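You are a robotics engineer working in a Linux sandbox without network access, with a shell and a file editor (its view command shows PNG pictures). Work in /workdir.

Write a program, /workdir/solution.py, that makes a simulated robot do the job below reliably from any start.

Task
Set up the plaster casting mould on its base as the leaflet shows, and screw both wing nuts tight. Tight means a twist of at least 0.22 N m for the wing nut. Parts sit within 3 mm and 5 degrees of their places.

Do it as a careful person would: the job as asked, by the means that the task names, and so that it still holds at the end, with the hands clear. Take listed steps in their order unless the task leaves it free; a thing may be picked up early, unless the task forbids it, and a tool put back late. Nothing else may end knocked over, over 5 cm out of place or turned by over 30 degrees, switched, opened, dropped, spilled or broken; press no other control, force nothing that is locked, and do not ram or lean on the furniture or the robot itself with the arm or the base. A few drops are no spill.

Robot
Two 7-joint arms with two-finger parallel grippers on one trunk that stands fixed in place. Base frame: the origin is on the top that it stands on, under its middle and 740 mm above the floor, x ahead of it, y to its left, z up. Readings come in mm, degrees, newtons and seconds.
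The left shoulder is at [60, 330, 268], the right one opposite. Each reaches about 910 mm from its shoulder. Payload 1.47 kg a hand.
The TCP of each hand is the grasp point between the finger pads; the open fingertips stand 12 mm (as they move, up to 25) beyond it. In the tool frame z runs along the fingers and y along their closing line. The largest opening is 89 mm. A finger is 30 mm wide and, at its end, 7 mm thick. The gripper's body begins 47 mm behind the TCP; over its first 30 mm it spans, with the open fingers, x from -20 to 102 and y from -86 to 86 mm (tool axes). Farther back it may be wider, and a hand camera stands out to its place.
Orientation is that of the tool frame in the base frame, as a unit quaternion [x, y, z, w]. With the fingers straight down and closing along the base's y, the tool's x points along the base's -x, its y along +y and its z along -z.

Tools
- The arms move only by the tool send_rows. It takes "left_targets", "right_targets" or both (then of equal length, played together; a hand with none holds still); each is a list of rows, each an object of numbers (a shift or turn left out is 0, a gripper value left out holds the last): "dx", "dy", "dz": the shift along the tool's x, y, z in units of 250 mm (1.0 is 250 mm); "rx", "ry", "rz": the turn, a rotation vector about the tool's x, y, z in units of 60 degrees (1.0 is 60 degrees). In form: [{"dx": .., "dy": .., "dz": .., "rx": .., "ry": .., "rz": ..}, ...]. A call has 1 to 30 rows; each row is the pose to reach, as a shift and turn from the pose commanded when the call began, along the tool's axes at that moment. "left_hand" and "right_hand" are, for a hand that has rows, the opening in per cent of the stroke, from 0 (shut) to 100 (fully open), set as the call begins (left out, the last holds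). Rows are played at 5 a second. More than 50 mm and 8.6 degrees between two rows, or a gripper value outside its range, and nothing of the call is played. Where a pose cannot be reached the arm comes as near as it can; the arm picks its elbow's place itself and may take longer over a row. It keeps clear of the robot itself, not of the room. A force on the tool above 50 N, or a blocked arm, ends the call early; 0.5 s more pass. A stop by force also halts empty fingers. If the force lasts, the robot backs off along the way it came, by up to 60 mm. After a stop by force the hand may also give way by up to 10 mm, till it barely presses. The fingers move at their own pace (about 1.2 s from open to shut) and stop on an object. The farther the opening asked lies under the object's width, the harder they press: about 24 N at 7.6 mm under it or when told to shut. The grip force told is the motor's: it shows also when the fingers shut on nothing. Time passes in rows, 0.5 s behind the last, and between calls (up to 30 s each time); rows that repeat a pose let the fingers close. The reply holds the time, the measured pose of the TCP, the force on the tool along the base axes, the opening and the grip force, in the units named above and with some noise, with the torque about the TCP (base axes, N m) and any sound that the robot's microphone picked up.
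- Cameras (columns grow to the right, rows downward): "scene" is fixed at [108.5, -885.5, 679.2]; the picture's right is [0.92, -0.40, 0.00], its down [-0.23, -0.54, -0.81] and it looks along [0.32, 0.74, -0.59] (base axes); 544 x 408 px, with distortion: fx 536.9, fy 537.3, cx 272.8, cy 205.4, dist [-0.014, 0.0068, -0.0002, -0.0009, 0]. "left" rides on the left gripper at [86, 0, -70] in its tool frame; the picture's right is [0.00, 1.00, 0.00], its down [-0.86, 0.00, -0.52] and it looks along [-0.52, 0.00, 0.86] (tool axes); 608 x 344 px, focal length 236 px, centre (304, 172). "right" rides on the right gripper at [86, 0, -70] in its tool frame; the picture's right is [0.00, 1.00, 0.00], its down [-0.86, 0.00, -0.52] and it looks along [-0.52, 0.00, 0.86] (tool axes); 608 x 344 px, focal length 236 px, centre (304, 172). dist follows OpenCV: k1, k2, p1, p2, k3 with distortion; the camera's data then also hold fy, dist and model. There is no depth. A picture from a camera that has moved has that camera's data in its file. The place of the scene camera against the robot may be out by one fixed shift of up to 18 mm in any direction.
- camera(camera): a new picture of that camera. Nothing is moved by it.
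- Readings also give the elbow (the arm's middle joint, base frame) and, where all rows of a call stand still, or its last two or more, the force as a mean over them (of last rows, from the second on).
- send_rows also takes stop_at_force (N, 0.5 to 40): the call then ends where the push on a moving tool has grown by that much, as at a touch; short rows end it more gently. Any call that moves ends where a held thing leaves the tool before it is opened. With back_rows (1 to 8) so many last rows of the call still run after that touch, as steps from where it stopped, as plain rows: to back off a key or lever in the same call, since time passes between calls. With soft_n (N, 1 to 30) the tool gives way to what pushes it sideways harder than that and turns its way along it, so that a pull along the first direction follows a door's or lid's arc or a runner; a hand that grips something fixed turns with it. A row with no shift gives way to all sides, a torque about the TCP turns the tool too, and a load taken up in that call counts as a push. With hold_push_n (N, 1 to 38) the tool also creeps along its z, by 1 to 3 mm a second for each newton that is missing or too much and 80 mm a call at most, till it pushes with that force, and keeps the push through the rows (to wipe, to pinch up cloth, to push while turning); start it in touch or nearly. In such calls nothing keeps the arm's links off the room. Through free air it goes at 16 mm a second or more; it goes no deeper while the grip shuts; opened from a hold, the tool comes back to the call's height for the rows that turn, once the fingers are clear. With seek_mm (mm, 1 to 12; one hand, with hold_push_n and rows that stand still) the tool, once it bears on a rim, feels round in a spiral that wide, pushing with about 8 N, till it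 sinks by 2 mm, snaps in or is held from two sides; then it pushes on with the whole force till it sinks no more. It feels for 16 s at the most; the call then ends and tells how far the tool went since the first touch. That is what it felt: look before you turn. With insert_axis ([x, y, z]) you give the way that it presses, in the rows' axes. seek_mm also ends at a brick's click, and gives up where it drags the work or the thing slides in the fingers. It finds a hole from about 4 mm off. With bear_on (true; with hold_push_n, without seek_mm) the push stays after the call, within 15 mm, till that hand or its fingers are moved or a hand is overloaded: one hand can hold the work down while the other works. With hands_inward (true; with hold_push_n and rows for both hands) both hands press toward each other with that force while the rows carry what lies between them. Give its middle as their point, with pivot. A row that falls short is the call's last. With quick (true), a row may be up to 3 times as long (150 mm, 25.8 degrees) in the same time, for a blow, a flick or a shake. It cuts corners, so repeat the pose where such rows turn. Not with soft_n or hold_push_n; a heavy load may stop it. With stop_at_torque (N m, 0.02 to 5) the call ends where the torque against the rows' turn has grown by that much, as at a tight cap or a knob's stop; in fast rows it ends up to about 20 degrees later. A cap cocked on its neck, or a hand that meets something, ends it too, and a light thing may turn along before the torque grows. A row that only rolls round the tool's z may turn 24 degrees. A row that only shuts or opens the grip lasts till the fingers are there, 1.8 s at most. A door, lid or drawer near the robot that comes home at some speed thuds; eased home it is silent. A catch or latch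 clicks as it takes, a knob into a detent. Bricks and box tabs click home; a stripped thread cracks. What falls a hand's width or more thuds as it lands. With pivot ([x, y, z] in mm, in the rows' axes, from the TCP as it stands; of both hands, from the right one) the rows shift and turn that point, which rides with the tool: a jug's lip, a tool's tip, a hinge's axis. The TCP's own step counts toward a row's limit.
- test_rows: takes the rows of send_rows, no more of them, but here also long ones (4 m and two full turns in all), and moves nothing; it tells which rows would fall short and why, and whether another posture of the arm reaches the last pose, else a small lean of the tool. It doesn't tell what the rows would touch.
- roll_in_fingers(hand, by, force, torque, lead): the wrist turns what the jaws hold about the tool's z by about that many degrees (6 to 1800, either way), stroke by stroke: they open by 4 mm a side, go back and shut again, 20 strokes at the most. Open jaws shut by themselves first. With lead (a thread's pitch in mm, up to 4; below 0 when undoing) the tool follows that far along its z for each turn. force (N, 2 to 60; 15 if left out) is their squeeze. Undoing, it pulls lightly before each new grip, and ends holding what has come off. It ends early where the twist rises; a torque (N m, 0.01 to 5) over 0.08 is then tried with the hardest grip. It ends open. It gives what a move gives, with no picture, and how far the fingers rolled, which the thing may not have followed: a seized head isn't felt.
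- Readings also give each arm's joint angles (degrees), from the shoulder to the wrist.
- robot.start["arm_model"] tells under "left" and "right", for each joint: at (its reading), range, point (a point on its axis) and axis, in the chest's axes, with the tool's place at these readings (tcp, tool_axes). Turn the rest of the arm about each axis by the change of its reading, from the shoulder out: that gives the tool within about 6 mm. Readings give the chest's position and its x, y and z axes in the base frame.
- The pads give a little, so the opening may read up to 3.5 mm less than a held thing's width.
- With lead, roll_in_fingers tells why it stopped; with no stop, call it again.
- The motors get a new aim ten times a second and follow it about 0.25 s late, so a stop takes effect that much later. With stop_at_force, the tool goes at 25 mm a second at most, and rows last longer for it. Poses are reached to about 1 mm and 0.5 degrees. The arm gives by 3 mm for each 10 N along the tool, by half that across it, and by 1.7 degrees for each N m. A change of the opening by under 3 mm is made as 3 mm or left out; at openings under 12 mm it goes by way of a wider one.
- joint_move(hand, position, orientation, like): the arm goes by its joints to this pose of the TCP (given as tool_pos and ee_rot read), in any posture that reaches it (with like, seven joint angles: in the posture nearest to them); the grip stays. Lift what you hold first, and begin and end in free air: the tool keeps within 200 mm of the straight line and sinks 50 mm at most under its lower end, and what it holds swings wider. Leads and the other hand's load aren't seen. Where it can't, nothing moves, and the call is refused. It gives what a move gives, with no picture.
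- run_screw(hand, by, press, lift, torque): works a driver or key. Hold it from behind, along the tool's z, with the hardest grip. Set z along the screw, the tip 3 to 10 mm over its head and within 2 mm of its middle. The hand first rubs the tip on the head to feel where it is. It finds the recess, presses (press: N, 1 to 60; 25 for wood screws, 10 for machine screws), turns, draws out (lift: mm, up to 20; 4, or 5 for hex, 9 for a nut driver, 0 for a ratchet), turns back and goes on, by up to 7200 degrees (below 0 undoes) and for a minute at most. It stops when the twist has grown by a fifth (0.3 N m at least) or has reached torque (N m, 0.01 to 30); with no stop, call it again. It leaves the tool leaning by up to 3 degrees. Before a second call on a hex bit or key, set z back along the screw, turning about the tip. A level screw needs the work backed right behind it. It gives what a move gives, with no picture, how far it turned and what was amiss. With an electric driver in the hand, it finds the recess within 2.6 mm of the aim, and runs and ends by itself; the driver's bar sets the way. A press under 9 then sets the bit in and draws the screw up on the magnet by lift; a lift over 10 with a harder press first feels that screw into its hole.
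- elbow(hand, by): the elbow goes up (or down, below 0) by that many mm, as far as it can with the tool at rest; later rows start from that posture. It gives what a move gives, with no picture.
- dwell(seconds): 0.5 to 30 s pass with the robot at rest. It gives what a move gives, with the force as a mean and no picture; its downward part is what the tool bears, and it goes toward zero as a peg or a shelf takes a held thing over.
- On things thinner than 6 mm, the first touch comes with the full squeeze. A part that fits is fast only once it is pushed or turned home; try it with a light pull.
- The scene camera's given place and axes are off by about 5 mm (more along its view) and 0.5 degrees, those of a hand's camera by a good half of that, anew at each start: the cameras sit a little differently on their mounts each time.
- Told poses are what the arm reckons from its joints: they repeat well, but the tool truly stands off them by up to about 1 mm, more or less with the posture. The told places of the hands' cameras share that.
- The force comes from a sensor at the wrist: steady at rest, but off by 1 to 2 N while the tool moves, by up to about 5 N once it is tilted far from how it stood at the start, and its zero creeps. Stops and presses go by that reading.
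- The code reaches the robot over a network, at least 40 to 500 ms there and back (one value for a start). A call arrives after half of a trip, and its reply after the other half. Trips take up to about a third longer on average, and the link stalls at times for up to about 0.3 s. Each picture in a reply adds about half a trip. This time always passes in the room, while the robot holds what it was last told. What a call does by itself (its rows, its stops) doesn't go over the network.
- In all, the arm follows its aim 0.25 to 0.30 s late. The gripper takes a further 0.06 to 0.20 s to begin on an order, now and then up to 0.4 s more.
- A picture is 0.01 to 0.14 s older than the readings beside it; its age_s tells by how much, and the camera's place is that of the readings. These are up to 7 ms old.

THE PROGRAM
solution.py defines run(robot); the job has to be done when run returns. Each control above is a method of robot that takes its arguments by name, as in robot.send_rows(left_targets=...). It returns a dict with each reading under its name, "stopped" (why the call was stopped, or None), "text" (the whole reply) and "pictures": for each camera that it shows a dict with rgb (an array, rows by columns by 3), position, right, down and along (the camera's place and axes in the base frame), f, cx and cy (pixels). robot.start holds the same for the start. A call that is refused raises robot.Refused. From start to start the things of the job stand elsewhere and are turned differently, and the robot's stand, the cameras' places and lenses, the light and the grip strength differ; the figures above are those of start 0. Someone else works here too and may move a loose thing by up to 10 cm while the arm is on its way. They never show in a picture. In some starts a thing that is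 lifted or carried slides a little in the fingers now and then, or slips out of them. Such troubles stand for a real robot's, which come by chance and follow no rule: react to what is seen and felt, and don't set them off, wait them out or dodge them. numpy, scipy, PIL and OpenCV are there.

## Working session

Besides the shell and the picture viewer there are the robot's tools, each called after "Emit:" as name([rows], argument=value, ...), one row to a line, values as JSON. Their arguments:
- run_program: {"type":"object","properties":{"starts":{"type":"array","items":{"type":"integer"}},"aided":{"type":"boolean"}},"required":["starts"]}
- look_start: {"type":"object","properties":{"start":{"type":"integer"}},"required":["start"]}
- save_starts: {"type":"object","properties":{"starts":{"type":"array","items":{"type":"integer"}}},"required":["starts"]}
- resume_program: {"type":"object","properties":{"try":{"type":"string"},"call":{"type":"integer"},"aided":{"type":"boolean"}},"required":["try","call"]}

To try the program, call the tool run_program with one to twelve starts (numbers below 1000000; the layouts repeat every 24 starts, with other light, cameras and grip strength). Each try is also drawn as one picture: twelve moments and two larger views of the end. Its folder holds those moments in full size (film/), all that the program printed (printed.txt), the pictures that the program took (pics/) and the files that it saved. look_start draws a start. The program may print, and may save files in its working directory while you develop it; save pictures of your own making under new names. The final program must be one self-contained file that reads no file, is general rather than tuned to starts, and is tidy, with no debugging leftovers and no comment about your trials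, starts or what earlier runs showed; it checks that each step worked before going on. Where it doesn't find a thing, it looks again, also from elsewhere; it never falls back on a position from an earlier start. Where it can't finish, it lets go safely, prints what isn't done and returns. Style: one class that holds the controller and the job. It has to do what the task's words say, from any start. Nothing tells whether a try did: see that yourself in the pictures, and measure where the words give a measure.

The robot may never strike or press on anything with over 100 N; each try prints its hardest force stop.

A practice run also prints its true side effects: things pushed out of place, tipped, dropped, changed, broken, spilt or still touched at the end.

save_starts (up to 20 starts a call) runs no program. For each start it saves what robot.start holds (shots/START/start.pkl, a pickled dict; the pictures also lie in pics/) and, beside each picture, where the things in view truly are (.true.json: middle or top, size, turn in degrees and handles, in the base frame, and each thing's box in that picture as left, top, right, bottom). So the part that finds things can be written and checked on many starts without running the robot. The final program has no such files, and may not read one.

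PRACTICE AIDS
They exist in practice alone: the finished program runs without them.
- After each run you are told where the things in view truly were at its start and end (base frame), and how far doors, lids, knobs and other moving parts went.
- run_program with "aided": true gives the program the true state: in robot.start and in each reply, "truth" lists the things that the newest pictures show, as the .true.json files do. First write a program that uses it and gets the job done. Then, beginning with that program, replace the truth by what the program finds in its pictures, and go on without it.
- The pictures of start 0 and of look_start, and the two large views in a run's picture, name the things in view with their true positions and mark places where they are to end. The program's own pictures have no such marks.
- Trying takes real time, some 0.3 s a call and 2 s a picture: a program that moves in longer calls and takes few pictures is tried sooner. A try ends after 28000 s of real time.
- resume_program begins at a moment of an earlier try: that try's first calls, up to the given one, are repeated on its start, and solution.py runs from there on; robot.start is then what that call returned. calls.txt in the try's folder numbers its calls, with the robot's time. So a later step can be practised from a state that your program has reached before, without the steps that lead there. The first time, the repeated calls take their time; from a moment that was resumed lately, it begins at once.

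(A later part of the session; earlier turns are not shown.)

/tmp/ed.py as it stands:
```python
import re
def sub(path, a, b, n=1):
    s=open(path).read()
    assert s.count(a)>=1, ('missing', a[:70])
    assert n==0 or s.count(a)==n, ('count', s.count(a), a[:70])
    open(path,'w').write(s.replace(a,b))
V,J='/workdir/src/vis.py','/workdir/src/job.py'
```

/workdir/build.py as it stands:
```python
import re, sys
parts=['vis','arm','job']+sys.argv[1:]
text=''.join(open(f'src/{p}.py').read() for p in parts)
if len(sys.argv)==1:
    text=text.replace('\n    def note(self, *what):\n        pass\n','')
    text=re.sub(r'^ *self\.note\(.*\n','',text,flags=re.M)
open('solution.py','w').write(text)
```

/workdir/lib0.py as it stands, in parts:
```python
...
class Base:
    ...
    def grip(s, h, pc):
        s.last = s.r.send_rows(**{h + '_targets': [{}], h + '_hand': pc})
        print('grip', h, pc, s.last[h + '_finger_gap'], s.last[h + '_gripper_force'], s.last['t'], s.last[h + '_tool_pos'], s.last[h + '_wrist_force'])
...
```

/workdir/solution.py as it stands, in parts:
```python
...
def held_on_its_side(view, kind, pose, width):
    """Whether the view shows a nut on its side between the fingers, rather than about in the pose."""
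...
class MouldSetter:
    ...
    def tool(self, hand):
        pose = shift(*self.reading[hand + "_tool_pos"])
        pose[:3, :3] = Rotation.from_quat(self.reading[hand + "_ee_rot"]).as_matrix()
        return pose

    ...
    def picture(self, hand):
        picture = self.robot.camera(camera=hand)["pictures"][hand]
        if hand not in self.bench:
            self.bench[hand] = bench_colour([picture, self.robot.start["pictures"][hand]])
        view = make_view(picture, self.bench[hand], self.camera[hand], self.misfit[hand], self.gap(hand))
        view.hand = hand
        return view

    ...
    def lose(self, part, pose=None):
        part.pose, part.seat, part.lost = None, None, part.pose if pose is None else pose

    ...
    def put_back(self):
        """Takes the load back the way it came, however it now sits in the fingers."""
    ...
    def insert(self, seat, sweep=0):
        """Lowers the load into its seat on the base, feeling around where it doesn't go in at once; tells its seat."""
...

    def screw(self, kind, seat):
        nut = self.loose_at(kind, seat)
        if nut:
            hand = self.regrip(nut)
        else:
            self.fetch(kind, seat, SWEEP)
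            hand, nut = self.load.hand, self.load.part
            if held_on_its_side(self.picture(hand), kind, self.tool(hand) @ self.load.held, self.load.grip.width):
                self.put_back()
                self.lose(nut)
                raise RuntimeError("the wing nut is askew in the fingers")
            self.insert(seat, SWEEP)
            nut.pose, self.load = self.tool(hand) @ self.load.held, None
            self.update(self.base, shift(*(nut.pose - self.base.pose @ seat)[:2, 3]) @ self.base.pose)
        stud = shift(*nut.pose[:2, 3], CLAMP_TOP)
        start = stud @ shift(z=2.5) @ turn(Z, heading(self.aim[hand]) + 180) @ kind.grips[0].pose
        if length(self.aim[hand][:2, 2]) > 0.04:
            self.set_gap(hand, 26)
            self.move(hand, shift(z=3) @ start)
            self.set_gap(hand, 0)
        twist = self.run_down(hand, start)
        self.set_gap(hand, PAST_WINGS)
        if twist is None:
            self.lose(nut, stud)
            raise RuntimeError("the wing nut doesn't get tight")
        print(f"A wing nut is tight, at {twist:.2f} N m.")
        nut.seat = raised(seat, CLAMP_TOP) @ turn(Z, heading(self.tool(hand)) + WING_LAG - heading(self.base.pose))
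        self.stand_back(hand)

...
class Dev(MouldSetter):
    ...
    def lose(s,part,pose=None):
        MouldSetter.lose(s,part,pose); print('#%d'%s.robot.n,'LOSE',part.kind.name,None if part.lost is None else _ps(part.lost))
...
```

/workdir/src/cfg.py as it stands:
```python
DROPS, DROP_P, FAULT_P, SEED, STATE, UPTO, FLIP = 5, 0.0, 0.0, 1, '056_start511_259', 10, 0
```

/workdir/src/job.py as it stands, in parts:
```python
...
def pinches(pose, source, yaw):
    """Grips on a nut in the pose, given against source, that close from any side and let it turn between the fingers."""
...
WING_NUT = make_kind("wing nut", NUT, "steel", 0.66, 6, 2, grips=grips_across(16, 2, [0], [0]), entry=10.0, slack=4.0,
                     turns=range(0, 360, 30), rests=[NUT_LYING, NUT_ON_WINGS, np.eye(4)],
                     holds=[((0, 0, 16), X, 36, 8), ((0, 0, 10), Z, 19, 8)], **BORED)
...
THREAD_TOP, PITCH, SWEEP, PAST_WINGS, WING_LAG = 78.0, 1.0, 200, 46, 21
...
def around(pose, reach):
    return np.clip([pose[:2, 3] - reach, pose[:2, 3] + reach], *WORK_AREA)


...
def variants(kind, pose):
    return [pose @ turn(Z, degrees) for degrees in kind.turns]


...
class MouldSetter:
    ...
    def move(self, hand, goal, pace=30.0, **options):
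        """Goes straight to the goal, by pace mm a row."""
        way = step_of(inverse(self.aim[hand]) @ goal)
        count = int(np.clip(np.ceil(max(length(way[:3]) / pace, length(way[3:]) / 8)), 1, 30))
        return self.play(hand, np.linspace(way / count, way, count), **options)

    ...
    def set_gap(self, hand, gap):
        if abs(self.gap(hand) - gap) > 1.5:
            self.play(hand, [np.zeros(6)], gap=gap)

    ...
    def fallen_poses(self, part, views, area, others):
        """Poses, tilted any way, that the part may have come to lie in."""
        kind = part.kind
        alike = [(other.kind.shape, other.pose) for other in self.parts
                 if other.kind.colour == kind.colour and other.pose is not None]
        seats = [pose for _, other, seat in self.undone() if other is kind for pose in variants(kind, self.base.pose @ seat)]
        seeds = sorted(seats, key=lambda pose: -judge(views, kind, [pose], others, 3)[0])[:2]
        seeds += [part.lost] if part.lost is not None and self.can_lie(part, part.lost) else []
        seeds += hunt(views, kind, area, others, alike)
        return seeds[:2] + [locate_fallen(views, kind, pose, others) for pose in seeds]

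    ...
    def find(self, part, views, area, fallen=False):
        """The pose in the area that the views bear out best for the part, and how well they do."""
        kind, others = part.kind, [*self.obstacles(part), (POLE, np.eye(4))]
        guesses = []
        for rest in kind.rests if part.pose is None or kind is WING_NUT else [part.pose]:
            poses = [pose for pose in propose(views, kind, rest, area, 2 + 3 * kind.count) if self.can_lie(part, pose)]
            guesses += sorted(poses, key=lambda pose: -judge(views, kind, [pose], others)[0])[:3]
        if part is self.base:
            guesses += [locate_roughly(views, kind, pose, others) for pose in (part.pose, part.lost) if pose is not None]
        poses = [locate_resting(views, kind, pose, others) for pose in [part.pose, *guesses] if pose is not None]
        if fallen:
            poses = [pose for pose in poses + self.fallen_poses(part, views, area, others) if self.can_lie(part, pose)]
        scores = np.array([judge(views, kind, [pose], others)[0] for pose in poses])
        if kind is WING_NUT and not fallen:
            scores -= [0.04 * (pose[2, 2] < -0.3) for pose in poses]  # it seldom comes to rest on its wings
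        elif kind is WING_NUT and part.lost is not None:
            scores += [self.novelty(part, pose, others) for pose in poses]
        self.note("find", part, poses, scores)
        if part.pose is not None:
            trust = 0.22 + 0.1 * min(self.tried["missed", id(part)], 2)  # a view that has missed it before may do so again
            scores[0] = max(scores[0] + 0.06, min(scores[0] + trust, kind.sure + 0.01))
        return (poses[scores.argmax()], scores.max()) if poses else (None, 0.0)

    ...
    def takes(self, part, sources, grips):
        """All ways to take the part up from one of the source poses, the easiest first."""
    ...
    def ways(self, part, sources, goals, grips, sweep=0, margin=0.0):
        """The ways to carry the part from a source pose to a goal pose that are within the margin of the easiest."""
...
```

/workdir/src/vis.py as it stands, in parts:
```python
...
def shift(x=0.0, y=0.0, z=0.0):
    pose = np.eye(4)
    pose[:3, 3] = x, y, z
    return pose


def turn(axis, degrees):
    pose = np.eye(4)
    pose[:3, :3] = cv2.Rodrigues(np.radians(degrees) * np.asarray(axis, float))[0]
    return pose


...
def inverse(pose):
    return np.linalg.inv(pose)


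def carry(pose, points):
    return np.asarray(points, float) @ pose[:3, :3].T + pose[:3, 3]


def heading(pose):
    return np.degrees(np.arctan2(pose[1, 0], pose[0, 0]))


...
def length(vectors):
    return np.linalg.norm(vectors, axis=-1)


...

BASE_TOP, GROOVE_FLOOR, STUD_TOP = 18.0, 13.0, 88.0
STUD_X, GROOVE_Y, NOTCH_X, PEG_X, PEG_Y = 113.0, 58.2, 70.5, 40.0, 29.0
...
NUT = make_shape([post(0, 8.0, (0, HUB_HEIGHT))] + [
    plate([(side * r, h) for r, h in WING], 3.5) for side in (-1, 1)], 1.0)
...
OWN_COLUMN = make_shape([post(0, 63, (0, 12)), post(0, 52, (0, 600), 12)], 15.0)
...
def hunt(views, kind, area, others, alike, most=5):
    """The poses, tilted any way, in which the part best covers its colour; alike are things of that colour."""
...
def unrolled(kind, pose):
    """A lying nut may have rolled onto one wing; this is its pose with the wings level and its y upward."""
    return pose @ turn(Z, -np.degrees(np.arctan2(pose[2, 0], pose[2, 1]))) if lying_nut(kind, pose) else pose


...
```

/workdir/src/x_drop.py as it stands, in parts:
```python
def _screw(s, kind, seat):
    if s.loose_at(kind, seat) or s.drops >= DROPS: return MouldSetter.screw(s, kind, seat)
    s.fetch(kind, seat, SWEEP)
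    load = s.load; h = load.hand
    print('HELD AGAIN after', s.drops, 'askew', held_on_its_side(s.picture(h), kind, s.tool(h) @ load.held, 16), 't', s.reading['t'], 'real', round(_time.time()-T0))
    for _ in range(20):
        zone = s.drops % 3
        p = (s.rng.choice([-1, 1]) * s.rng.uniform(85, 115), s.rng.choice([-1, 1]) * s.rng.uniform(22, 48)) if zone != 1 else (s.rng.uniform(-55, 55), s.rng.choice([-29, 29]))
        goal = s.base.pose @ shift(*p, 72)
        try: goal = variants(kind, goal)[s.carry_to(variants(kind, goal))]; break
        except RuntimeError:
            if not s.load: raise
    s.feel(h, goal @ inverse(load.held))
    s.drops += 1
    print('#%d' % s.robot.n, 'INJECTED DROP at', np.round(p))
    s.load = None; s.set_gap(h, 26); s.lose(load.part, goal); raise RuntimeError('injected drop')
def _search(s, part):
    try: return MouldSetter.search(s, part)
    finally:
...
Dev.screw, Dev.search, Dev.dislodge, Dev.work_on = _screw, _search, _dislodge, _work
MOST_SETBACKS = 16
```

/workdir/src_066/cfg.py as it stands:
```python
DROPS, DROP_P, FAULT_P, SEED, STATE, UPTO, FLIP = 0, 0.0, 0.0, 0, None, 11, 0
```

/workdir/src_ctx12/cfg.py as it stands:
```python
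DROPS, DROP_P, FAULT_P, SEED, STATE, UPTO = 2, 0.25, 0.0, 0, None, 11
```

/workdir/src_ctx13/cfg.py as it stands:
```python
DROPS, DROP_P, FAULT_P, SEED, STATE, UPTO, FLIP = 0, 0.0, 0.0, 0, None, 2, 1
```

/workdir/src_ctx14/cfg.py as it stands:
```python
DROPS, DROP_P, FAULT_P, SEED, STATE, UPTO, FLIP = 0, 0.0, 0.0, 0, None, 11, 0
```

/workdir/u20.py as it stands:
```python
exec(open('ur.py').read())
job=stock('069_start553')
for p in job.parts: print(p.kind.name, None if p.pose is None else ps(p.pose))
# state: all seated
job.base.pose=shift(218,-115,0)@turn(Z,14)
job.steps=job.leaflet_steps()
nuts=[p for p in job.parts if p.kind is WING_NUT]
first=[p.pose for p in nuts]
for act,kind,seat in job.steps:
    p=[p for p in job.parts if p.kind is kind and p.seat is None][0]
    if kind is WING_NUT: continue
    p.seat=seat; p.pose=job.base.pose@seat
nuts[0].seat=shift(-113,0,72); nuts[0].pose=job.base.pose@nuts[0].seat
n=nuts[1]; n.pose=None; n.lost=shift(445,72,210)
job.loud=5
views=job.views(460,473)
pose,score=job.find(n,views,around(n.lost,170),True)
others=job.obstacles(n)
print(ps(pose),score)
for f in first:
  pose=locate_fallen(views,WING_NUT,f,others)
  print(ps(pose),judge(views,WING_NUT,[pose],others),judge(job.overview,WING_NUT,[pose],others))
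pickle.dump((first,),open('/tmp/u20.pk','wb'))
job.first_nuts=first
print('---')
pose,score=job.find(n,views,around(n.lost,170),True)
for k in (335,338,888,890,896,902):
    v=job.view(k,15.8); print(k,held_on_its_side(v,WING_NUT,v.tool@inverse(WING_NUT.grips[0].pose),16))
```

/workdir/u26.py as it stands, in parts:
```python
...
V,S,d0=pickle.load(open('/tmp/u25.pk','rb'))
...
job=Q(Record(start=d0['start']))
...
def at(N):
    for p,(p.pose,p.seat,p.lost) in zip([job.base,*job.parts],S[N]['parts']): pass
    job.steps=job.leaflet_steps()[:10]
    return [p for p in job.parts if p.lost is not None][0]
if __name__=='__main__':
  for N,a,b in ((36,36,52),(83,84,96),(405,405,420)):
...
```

```bash
cd /workdir; python - <<'E'
exec(open('/tmp/ed.py').read())
sub(V,'BASE_TOP, GROOVE_FLOOR, STUD_TOP = 18.0, 13.0, 88.0','BASE_TOP, GROOVE_FLOOR, MOULD_TOP, STUD_TOP = 18.0, 13.0, 37.0, 88.0')
sub(J,'''        guesses = []
        for rest in kind.rests if part.pose is None or kind is WING_NUT else [part.pose]:
''','''        guesses, rests = [], kind.rests if part.pose is None or kind is WING_NUT else [part.pose]
        if kind is WING_NUT and fallen:
            rests = [shift(z=level) @ rest for level in (0, BASE_TOP, MOULD_TOP) for rest in rests]
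        for rest in rests:
''')
sub(J,'''        seeds += hunt(views, kind, area, others, alike)
''','''        seeds = [pose for pose in seeds if length(np.clip(pose[:2, 3], *area) - pose[:2, 3]) < 30]
        columns = [(OWN_COLUMN, shift(*arm.points[0, :2])) for arm in self.arms.values() if kind is WING_NUT]
        seeds += hunt(views, kind, area, others + columns, alike + columns)
''')
E
cat > u27.py <<'E'
exec(open('u26.py').read().split("if __name__")[0])
for N,a,b in ((36,36,52),(405,405,420)):
    nut=at(N); views=[V[k] for k in V if a<k<b]; t=time.time()
    pose,score=job.find(nut,views,around(nut.lost,170),True); print(N,score,time.time()-t)
    if N==36:
        nut.pose=pose; print('direct',len(job.ways(nut,[pose],variants(WING_NUT,job.base.pose@shift(113,0,78)),WING_NUT.grips,SWEEP)),'pinch',len(job.takes(nut,[pose],pinches(pose,pose,heading(job.base.pose))))); nut.pose=None
E
cat > u28.py <<'E'
exec(open('u20.py').read().split('job.loud=5')[0].replace('for p in job.parts: print','for p in []: print'))
job.loud=3; job.first_nuts=first
for a,b in ((917,927),(941,952),(1112,1124)):
    n.pose=None; n.lost=job.base.pose@shift(113,0,72)
    pose,score=job.find(n,job.views(a,b),around(n.lost,170),True)
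    n.pose=pose; src=unrolled(WING_NUT,pose)
    w=job.takes(n,[src],pinches(pose,src,heading(job.base.pose)))
    print(carry(inverse(job.base.pose)@pose,NUT.middle),len(w),[(np.round(x.grip.name[3:]),round(x.cost,1)) for x in w[:2]])
E
export OMP_NUM_THREADS=1; python u27.py & python u28.py > /tmp/u28.txt; wait; cat /tmp/u28.txt
```

```text
    [-114.  -35.   27.] tilt 0 0.86
    [-114.  -30.   24.] tilt 121 0.79
    [-117.  -30.   24.] tilt 122 0.73
36 0.8590001232815079 23.61238193511963
direct 1 pinch 20
    [-113.  -35.   28.] tilt 0 0.87
    [-112.  -30.   25.] tilt 119 0.75
    [-118.  -31.   25.] tilt 121 0.69
405 0.8735392581253484 24.387645959854126
    wing nut [ 338.4 -136.2   25.1   80.1   91.5] 0.89
    wing nut [ 338.6 -136.1   25.8   80.2   89.2] 0.87
    wing nut [ 337.9 -136.2   29.5   70.9  118.7] 0.77
[120.83 -53.64  24.84] 273 [(array([ 35.,  -7.,   0., 180.]), np.float64(6.7)), (array([35., -7.,  0.,  0.]), np.float64(6.7))]
    wing nut [ 329.5 -131.9   17.5  142.9    1.6] 0.98
    wing nut [ 329.5 -131.9   17.5  -37.2    1.6] 0.98
    wing nut [ 329.8 -131.7   18.   142.9    0. ] 0.96
[104.4  -43.29  27.5 ] 14 [(array([25.,  7.,  0.,  0.]), np.float64(16.3)), (array([25.,  7.,  0.,  0.]), np.float64(16.3))]
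    wing nut [ 329.7 -131.6   17.9  142.6    0. ] 0.93
    wing nut [ 332.9 -127.1   29.7  -60.2  120. ] 0.70
    wing nut [ 320.4 -132.5   29.8  128.8  121.8] 0.67
[104.36 -43.09  27.94] 10 [(array([ 24., -14., -40., 180.]), np.float64(18.5)), (array([ 24., -14., -40., 180.]), np.float64(18.7))]
```

```bash
cd /workdir; sed -i 's/uniform(85, 115)/uniform(100, 118)/; s/uniform(22, 48)/uniform(33, 50)/; s/^MOST_SETBACKS = 16/MOST_SETBACKS = 8/' src/x_drop.py; python - <<'E'
s=open('/workdir/src/x_drop.py').read()
s=s.replace("""    s.load = None; s.set_gap(h, 26)""","""    s.load = None
    if s.drops != 1: s.move(h, s.aim[h] @ turn(Y, 40 if s.drops == 2 else -40))
    s.set_gap(h, 26)""")
open('/workdir/src/x_drop.py','w').write(s)
E
echo "DROPS, DROP_P, FAULT_P, SEED, STATE, UPTO, FLIP = 3, 0.0, 0.0, 2, '056_start511_259', 10, 0" > src/cfg.py; python build.py dev cfg main x_drop
```

```text
(no output)
```

Emit:
resume_program(try="056_start511", call=259, aided=true)

```text
start 511: the program ran to its end; ended at 1358 s after 364 calls; force stops 0; side effects: none; picture: runs/073_start511/film.png
truly, at the start (base frame, mm): mould base middle [237.0, -166.0, 44.0], turned -87.0 degrees; pink bead mould middle [228.0, 21.0, 10.0], turned -3.0 degrees; blue dentil mould middle [179.0, 141.0, 10.0], turned -80.0 degrees; long board middle [417.0, -165.0, 31.0], turned -90.0 degrees; long board middle [457.0, -165.0, 31.0], turned -90.0 degrees; long board middle [497.0, -165.0, 31.0], turned -90.0 degrees; end board middle [280.0, -354.0, 28.0], turned 0.0 degrees; clamp block middle [423.0, -338.0, 27.0], turned 114.0 degrees; end board middle [280.0, -396.0, 28.0], turned 0.0 degrees; clamp block middle [478.0, -443.0, 27.0], turned 57.0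 degrees; wing nut middle [370.0, -45.0, 8.0], turned -124.0 degrees; wing nut middle [383.0, 119.0, 8.0], turned 153.0 degrees; mould leaflet middle [618.0, -155.0, 133.0], turned -91.0 degrees; dimmer knob middle [320.0, 240.0, 7.0], turned -90.0 degrees; dimmer knob middle [260.0, 240.0, 7.0], turned -90.0 degrees; dimmer knob middle [320.0, 294.0, 7.0], turned -90.0 degrees
truly, at the end (base frame, mm): mould base middle [237.0, -170.0, 44.0], turned -87.0 degrees; pink bead mould middle [208.0, -171.0, 28.0], turned -87.0 degrees; blue dentil mould middle [266.0, -168.0, 28.0], turned 93.0 degrees; long board middle [237.0, -170.0, 38.0], turned 93.0 degrees; long board middle [295.0, -167.0, 38.0], turned 93.0 degrees; long board middle [179.0, -172.0, 38.0], turned 93.0 degrees; end board middle [233.0, -99.0, 40.0], turned -177.0 degrees; clamp block middle [232.0, -73.0, 45.0], turned -86.0 degrees; end board middle [240.0, -240.0, 40.0], turned 3.0 degrees; clamp block middle [242.0, -266.0, 45.0], turned 93.0 degrees; wing nut middle [243.0, -282.0, 82.0], turned 109.0 degrees; wing nut middle [383.0, 119.0, 8.0], turned 153.0 degrees; dimmer knob middle [320.0, 294.0, 7.0], turned -90.0 degrees; dimmer knob middle [260.0, 294.0, 7.0], turned -90.0 degrees; grid frame middle [363.0, 494.0, 4.0], turned -90.0 degrees; cover plate middle [447.0, 487.0, 10.0], turned -90.0 degrees
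END t 1358.4 real 569 cpu 222 setbacks 4 drops 3 The mould is set up and both wing nuts are tight.
```

```bash
cd /workdir; cp final_066.py solution.py; cut -c1-200 $(ls -dt runs/*start511 | head -1)/log.txt | grep -v "follow\|held \[\|REFUSED\|stroke\|twist \[\|FIND base" | head -90
```

```text
TAKE wing nut right grip [  0.  16.  16. -69.  69.  69.] gap 43 cost 10.9 #1
TAKE wing nut left grip [-0.  0. 27.  0. -0.  0.] gap 38 cost 10.8 #20
HELD AGAIN after 0 askew False t 624.5 real 36
#35 INJECTED DROP at [-104.  -35.]
#36 LOSE wing nut [ 278.5 -270.8   72.7 -176.8]
Setback: injected drop
#51 FIND wing nut [ 278.4 -270.5   18.     4.1] tilt0 0.88 [0.79 0.76]
   in base: est [-103.  -35.   27.] true [(array([-104.,  -34.,   27.]), 0), (array([ 280., -162.,    7.]), 90)]
#51 INSPECT [0.9  0.79 0.85 0.79 0.74 0.75 0.73 0.85 0.86]
DISLODGE
TAKE wing nut right grip [  0.   0.  32.   0.   0. 179.] gap 29 cost 17.1 #51
#67 LOSE wing nut [358.   34.    0.   94.1]
#81 FIND wing nut [358.1  34.8  -0.   94.8] tilt0 0.99 [0.99 0.99]
   in base: est [ 197. -132.    9.] true [(array([ 197., -132.,    9.]), 0), (array([ 280., -162.,    7.]), 90)]
TAKE wing nut left grip [  0.  -0.  27.   0.  -0. 180.] gap 38 cost 9.9 #81
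HELD AGAIN after 1 askew False t 791.3 real 163
#95 INJECTED DROP at [  2. -29.]
#97 LOSE wing nut [ 266.5 -165.6   72.6  153.3]
Setback: injected drop
#112 FIND wing nut [ 248.9 -157.4   41.7  158.1] tilt37 0.94 [0.94 0.94]
   in base: est [  8. -17.  49.] true [(array([  8., -17.,  49.]), 38), (array([ 280., -162.,    8.]), 90)]
#112 INSPECT [0.81 0.78 0.81 0.78 0.75 0.72 0.78 0.83 0.83]
DISLODGE
TAKE wing nut right grip [   1.   -6.   25.  -46.   20. -145.] gap 44 cost 9.8 #112
#128 LOSE wing nut [358.   34.    4.8  68.1]
#142 FIND wing nut [354.5  35.5  -0.1  74. ] tilt0 0.96 [0.96 0.96]
   in base: est [ 198. -128.    9.] true [(array([ 198., -129.,    9.]), 0), (array([ 280., -162.,    8.]), 90)]
TAKE wing nut left grip [  0.  -0.  27.   0.  -0. 180.] gap 38 cost 13.7 #142
HELD AGAIN after 2 askew False t 971.7 real 307
#156 INJECTED DROP at [116. -41.]
#158 LOSE wing nut [ 271.8  -51.8   72.6 -176.7]
Setback: injected drop
#173 FIND wing nut [ 293.6  -52.1   17.8 -168.5] tilt2 0.91 [0.91 0.91]
   in base: est [114. -63.  27.] true [(array([114., -63.,  28.]), 0), (array([ 280., -162.,    8.]), 90)]
#173 INSPECT [0.89 0.85 0.89 0.79 0.78 0.74 0.79 0.85 0.83]
TAKE wing nut right grip [ -0.  -1.  36. -13. -13. -89.] gap 43 cost 16.0 #173
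#177 FIND wing nut [ 293.3  -52.    17.8 -168.4] tilt2 0.57 [0.28 0.2 ]
TAKE wing nut left grip [  0.  -0.  27.   0.  -0. 180.] gap 38 cost 11.1 #192
Setback: the wing nut can't be brought to its place
#230 INSPECT [0.77 0.8  0.85 0.79 0.74 0.73 0.77 0.85 0.85]
TAKE wing nut right grip [-0.  0. 27.  0. -0.  0.] gap 38 cost 13.5 #230
#248 peck short -0.1 [-0.9, 0.0, 0.1]
A wing nut is tight, at 0.37 N m.
#357 INSPECT [0.78 0.8  0.87 0.77 0.75 0.71 0.76 0.79 0.86]
The mould is set up and both wing nuts are tight.
```

```bash
cd /workdir; python - <<'E'
exec(open('/tmp/ed.py').read())
sub(J,'''            if held_on_its_side(self.picture(hand), kind, self.tool(hand) @ self.load.held, self.load.grip.width):
                self.put_back()
                self.lose(nut)
                raise RuntimeError("the wing nut is askew in the fingers")
            self.insert(seat, SWEEP)
''','''            self.check_upright()
            self.insert(seat, SWEEP)
''')
sub(J,'''    def screw(self, kind, seat):
''','''    def check_upright(self):
        """Puts back a nut that shows on its side in the fingers; only twice, for the picture may mislead."""
        load, view = self.load, self.picture(self.load.hand)
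        if self.tried["askew"] < 2 and held_on_its_side(view, load.part.kind, view.tool @ load.held, load.grip.width):
            self.tried["askew"] += 1
            self.put_back()
            self.lose(load.part)
            raise RuntimeError("the wing nut is askew in the fingers")

    def screw(self, kind, seat):
''')
E
python build.py; awk 'length>130' solution.py; python -m pyflakes solution.py 2>/dev/null; python -c "import solution"; grep -c "note" solution.py; diff final_066.py solution.py; cp solution.py final_074.py
```

```text
0
162c162
< BASE_TOP, GROOVE_FLOOR, STUD_TOP = 18.0, 13.0, 88.0
---
> BASE_TOP, GROOVE_FLOOR, MOULD_TOP, STUD_TOP = 18.0, 13.0, 37.0, 88.0
208c208
< FULL_GAP = 89.0
---
> EMPTY_GAP, FULL_GAP = 1.5, 89.0
681a682,691
> def held_on_its_side(view, kind, pose, width):
>     """Whether the view shows a nut on its side between the fingers, rather than about in the pose."""
>     middle, poses = pose @ shift(*NUT.middle), [locate_held(view, kind, pose, width)]
>     ranges = span(6, 1.5), span(1.5, 1.5), span(3, 1.5), span(10, 10), [0], [0]
>     for tilt in (90, -90, 121, -121):
>         poses.append(locate([view], kind, middle @ turn(X, tilt) @ shift(*-NUT.middle), middle, ranges, (3, 1, 2, 8, 3, 3))[0])
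>     upright, *sideways = (judge([view], kind, [pose])[0] for pose in poses)
>     return max(sideways) > upright + 0.08
> 
> 
747c757
< def grips_across(width, tips, offsets, tilts=(0, 20, -20, 35, -35), frame=np.eye(4), cost=0.0):
---
> def grips_across(width, tips, offsets, tilts=(0, 20, -20, 35, -35), frame=np.eye(4), cost=0.0, least=None):
750c760,761
<     A hand that leans far has its camera on the upper side."""
---
>     A hand that leans far has its camera on the upper side. Across a nut the fingers may sink in between the wings."""
>     least = least or (width - 5 if width > 20 else width / 2)
752c763
<                    @ DOWN @ shift(z=-fingertip(width)), width=width, cost=cost + abs(x) / 8 + abs(tilt) / 5,
---
>                    @ DOWN @ shift(z=-fingertip(width)), width=width, least=least, cost=cost + abs(x) / 8 + abs(tilt) / 5,
772a784,795
> def pinches(pose, source, yaw):
>     """Grips on a nut in the pose, given against source, that close from any side and let it turn between the fingers."""
>     grips = []
>     for more in range(0, 180, 15):
>         corners = carry(turn(Z, -yaw - more) @ pose, NUT.corners)
>         low, high = corners.min(0), corners.max(0)
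>         frame = inverse(source) @ turn(Z, yaw + more) @ shift(*(low + high)[:2] / 2, low[2])
>         for tips in (1.5, 7):
>             grips += grips_across(round(high[1] - low[1]), tips, span(14, 7), span(40, 20), frame, tips / 2, EMPTY_GAP)
>     return grips
> 
> 
852,853c875,876
<     """Whether the fingers stand as they would on the part; across a nut they may sink in between the wings."""
<     return (grip.width - 5 if grip.width > 20 else grip.width / 2) < gap < grip.width + 4.5
---
>     """Whether the fingers stand as they would on the part."""
>     return grip.least < gap < grip.width + 4.5
883a907
>         self.first_nuts = []
1065c1089,1091
<         seeds += hunt(views, kind, area, others, alike)
---
>         seeds = [pose for pose in seeds if length(np.clip(pose[:2, 3], *area) - pose[:2, 3]) < 30]
>         columns = [(OWN_COLUMN, shift(*arm.points[0, :2])) for arm in self.arms.values() if kind is WING_NUT]
>         seeds += hunt(views, kind, area, others + columns, alike + columns)
1067a1094,1099
>     def novelty(self, nut, pose, others):
>         """A bonus or penalty for a lost nut's pose: other small dark things look like a nut, but show in the overview too."""
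>         vacated = any(length(carry(pose - first, NUT.middle)) < 30 for first in self.first_nuts)
>         shown = 0.0 if vacated else judge(self.overview, WING_NUT, [pose], others)[0]
>         return np.clip(0.32 - shown, 0 if length((pose - nut.lost)[:3, 3]) < 30 else -1, 0.21)
> 
1071,1072c1103,1106
<         guesses = []
<         for rest in kind.rests if part.pose is None or kind is WING_NUT else [part.pose]:
---
>         guesses, rests = [], kind.rests if part.pose is None or kind is WING_NUT else [part.pose]
>         if kind is WING_NUT and fallen:
>             rests = [shift(z=level) @ rest for level in (0, BASE_TOP, MOULD_TOP) for rest in rests]
>         for rest in rests:
1084,1086c1118
<             # A nut is hard to tell from other small dark things, but those show in the overview as well.
<             scores += [np.clip(0.32 - judge(self.overview, kind, [pose], others)[0],
<                                0 if length((pose - part.lost)[:3, 3]) < 30 else -1, 0.21) for pose in poses]
---
>             scores += [self.novelty(part, pose, others) for pose in poses]
1165a1198
>         self.first_nuts = [part.pose for part in self.parts if part.kind is WING_NUT and part.pose is not None]
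1318,1319c1351,1352
<             if self.gap(load.hand) > 1.5:
<                 load.grip = Record(pose=load.grip.pose, width=self.gap(load.hand) + 1)
---
>             if self.gap(load.hand) > EMPTY_GAP:
>                 load.grip = Record(pose=load.grip.pose, width=self.gap(load.hand) + 1, least=EMPTY_GAP)
1408a1442,1457
>     def dislodge(self, part, spots):
>         """Pinches a nut in a nook wherever the fingers find room, lets it down on a free spot and sees how it lies there."""
>         source = unrolled(part.kind, part.pose)
>         rest = shift(*-source[:2, 3], -carry(part.pose, part.kind.shape.corners)[:, 2].min()) @ source
>         goals = [spot @ rest for spot in spots]
>         grips = pinches(part.pose, source, heading(self.base.pose)) if part.kind is WING_NUT else []
>         ways = self.ways(part, [source], goals, grips)
>         if not ways:
>             self.lose(part)
>             raise RuntimeError(f"no grip on the {part.kind.name} is within reach")
>         if self.take(ways[0]):
>             self.load.source = goals[self.put_costs(part, ways[0].hand, ways[0].grip, goals).argmin()]
>             self.put_back()
>             self.lose(part)
>             self.search(part)
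> 
1437,1439c1486,1487
<             self.lose(part)
<             raise RuntimeError(f"no grip on the {kind.name} is within reach")
<         if self.take(way):
---
>             self.dislodge(part, spots)
>         elif self.take(way):
1620a1669,1677
>     def check_upright(self):
>         """Puts back a nut that shows on its side in the fingers; only twice, for the picture may mislead."""
>         load, view = self.load, self.picture(self.load.hand)
>         if self.tried["askew"] < 2 and held_on_its_side(view, load.part.kind, view.tool @ load.held, load.grip.width):
>             self.tried["askew"] += 1
>             self.put_back()
>             self.lose(load.part)
>             raise RuntimeError("the wing nut is askew in the fingers")
> 
1627a1685
>             self.check_upright()
```

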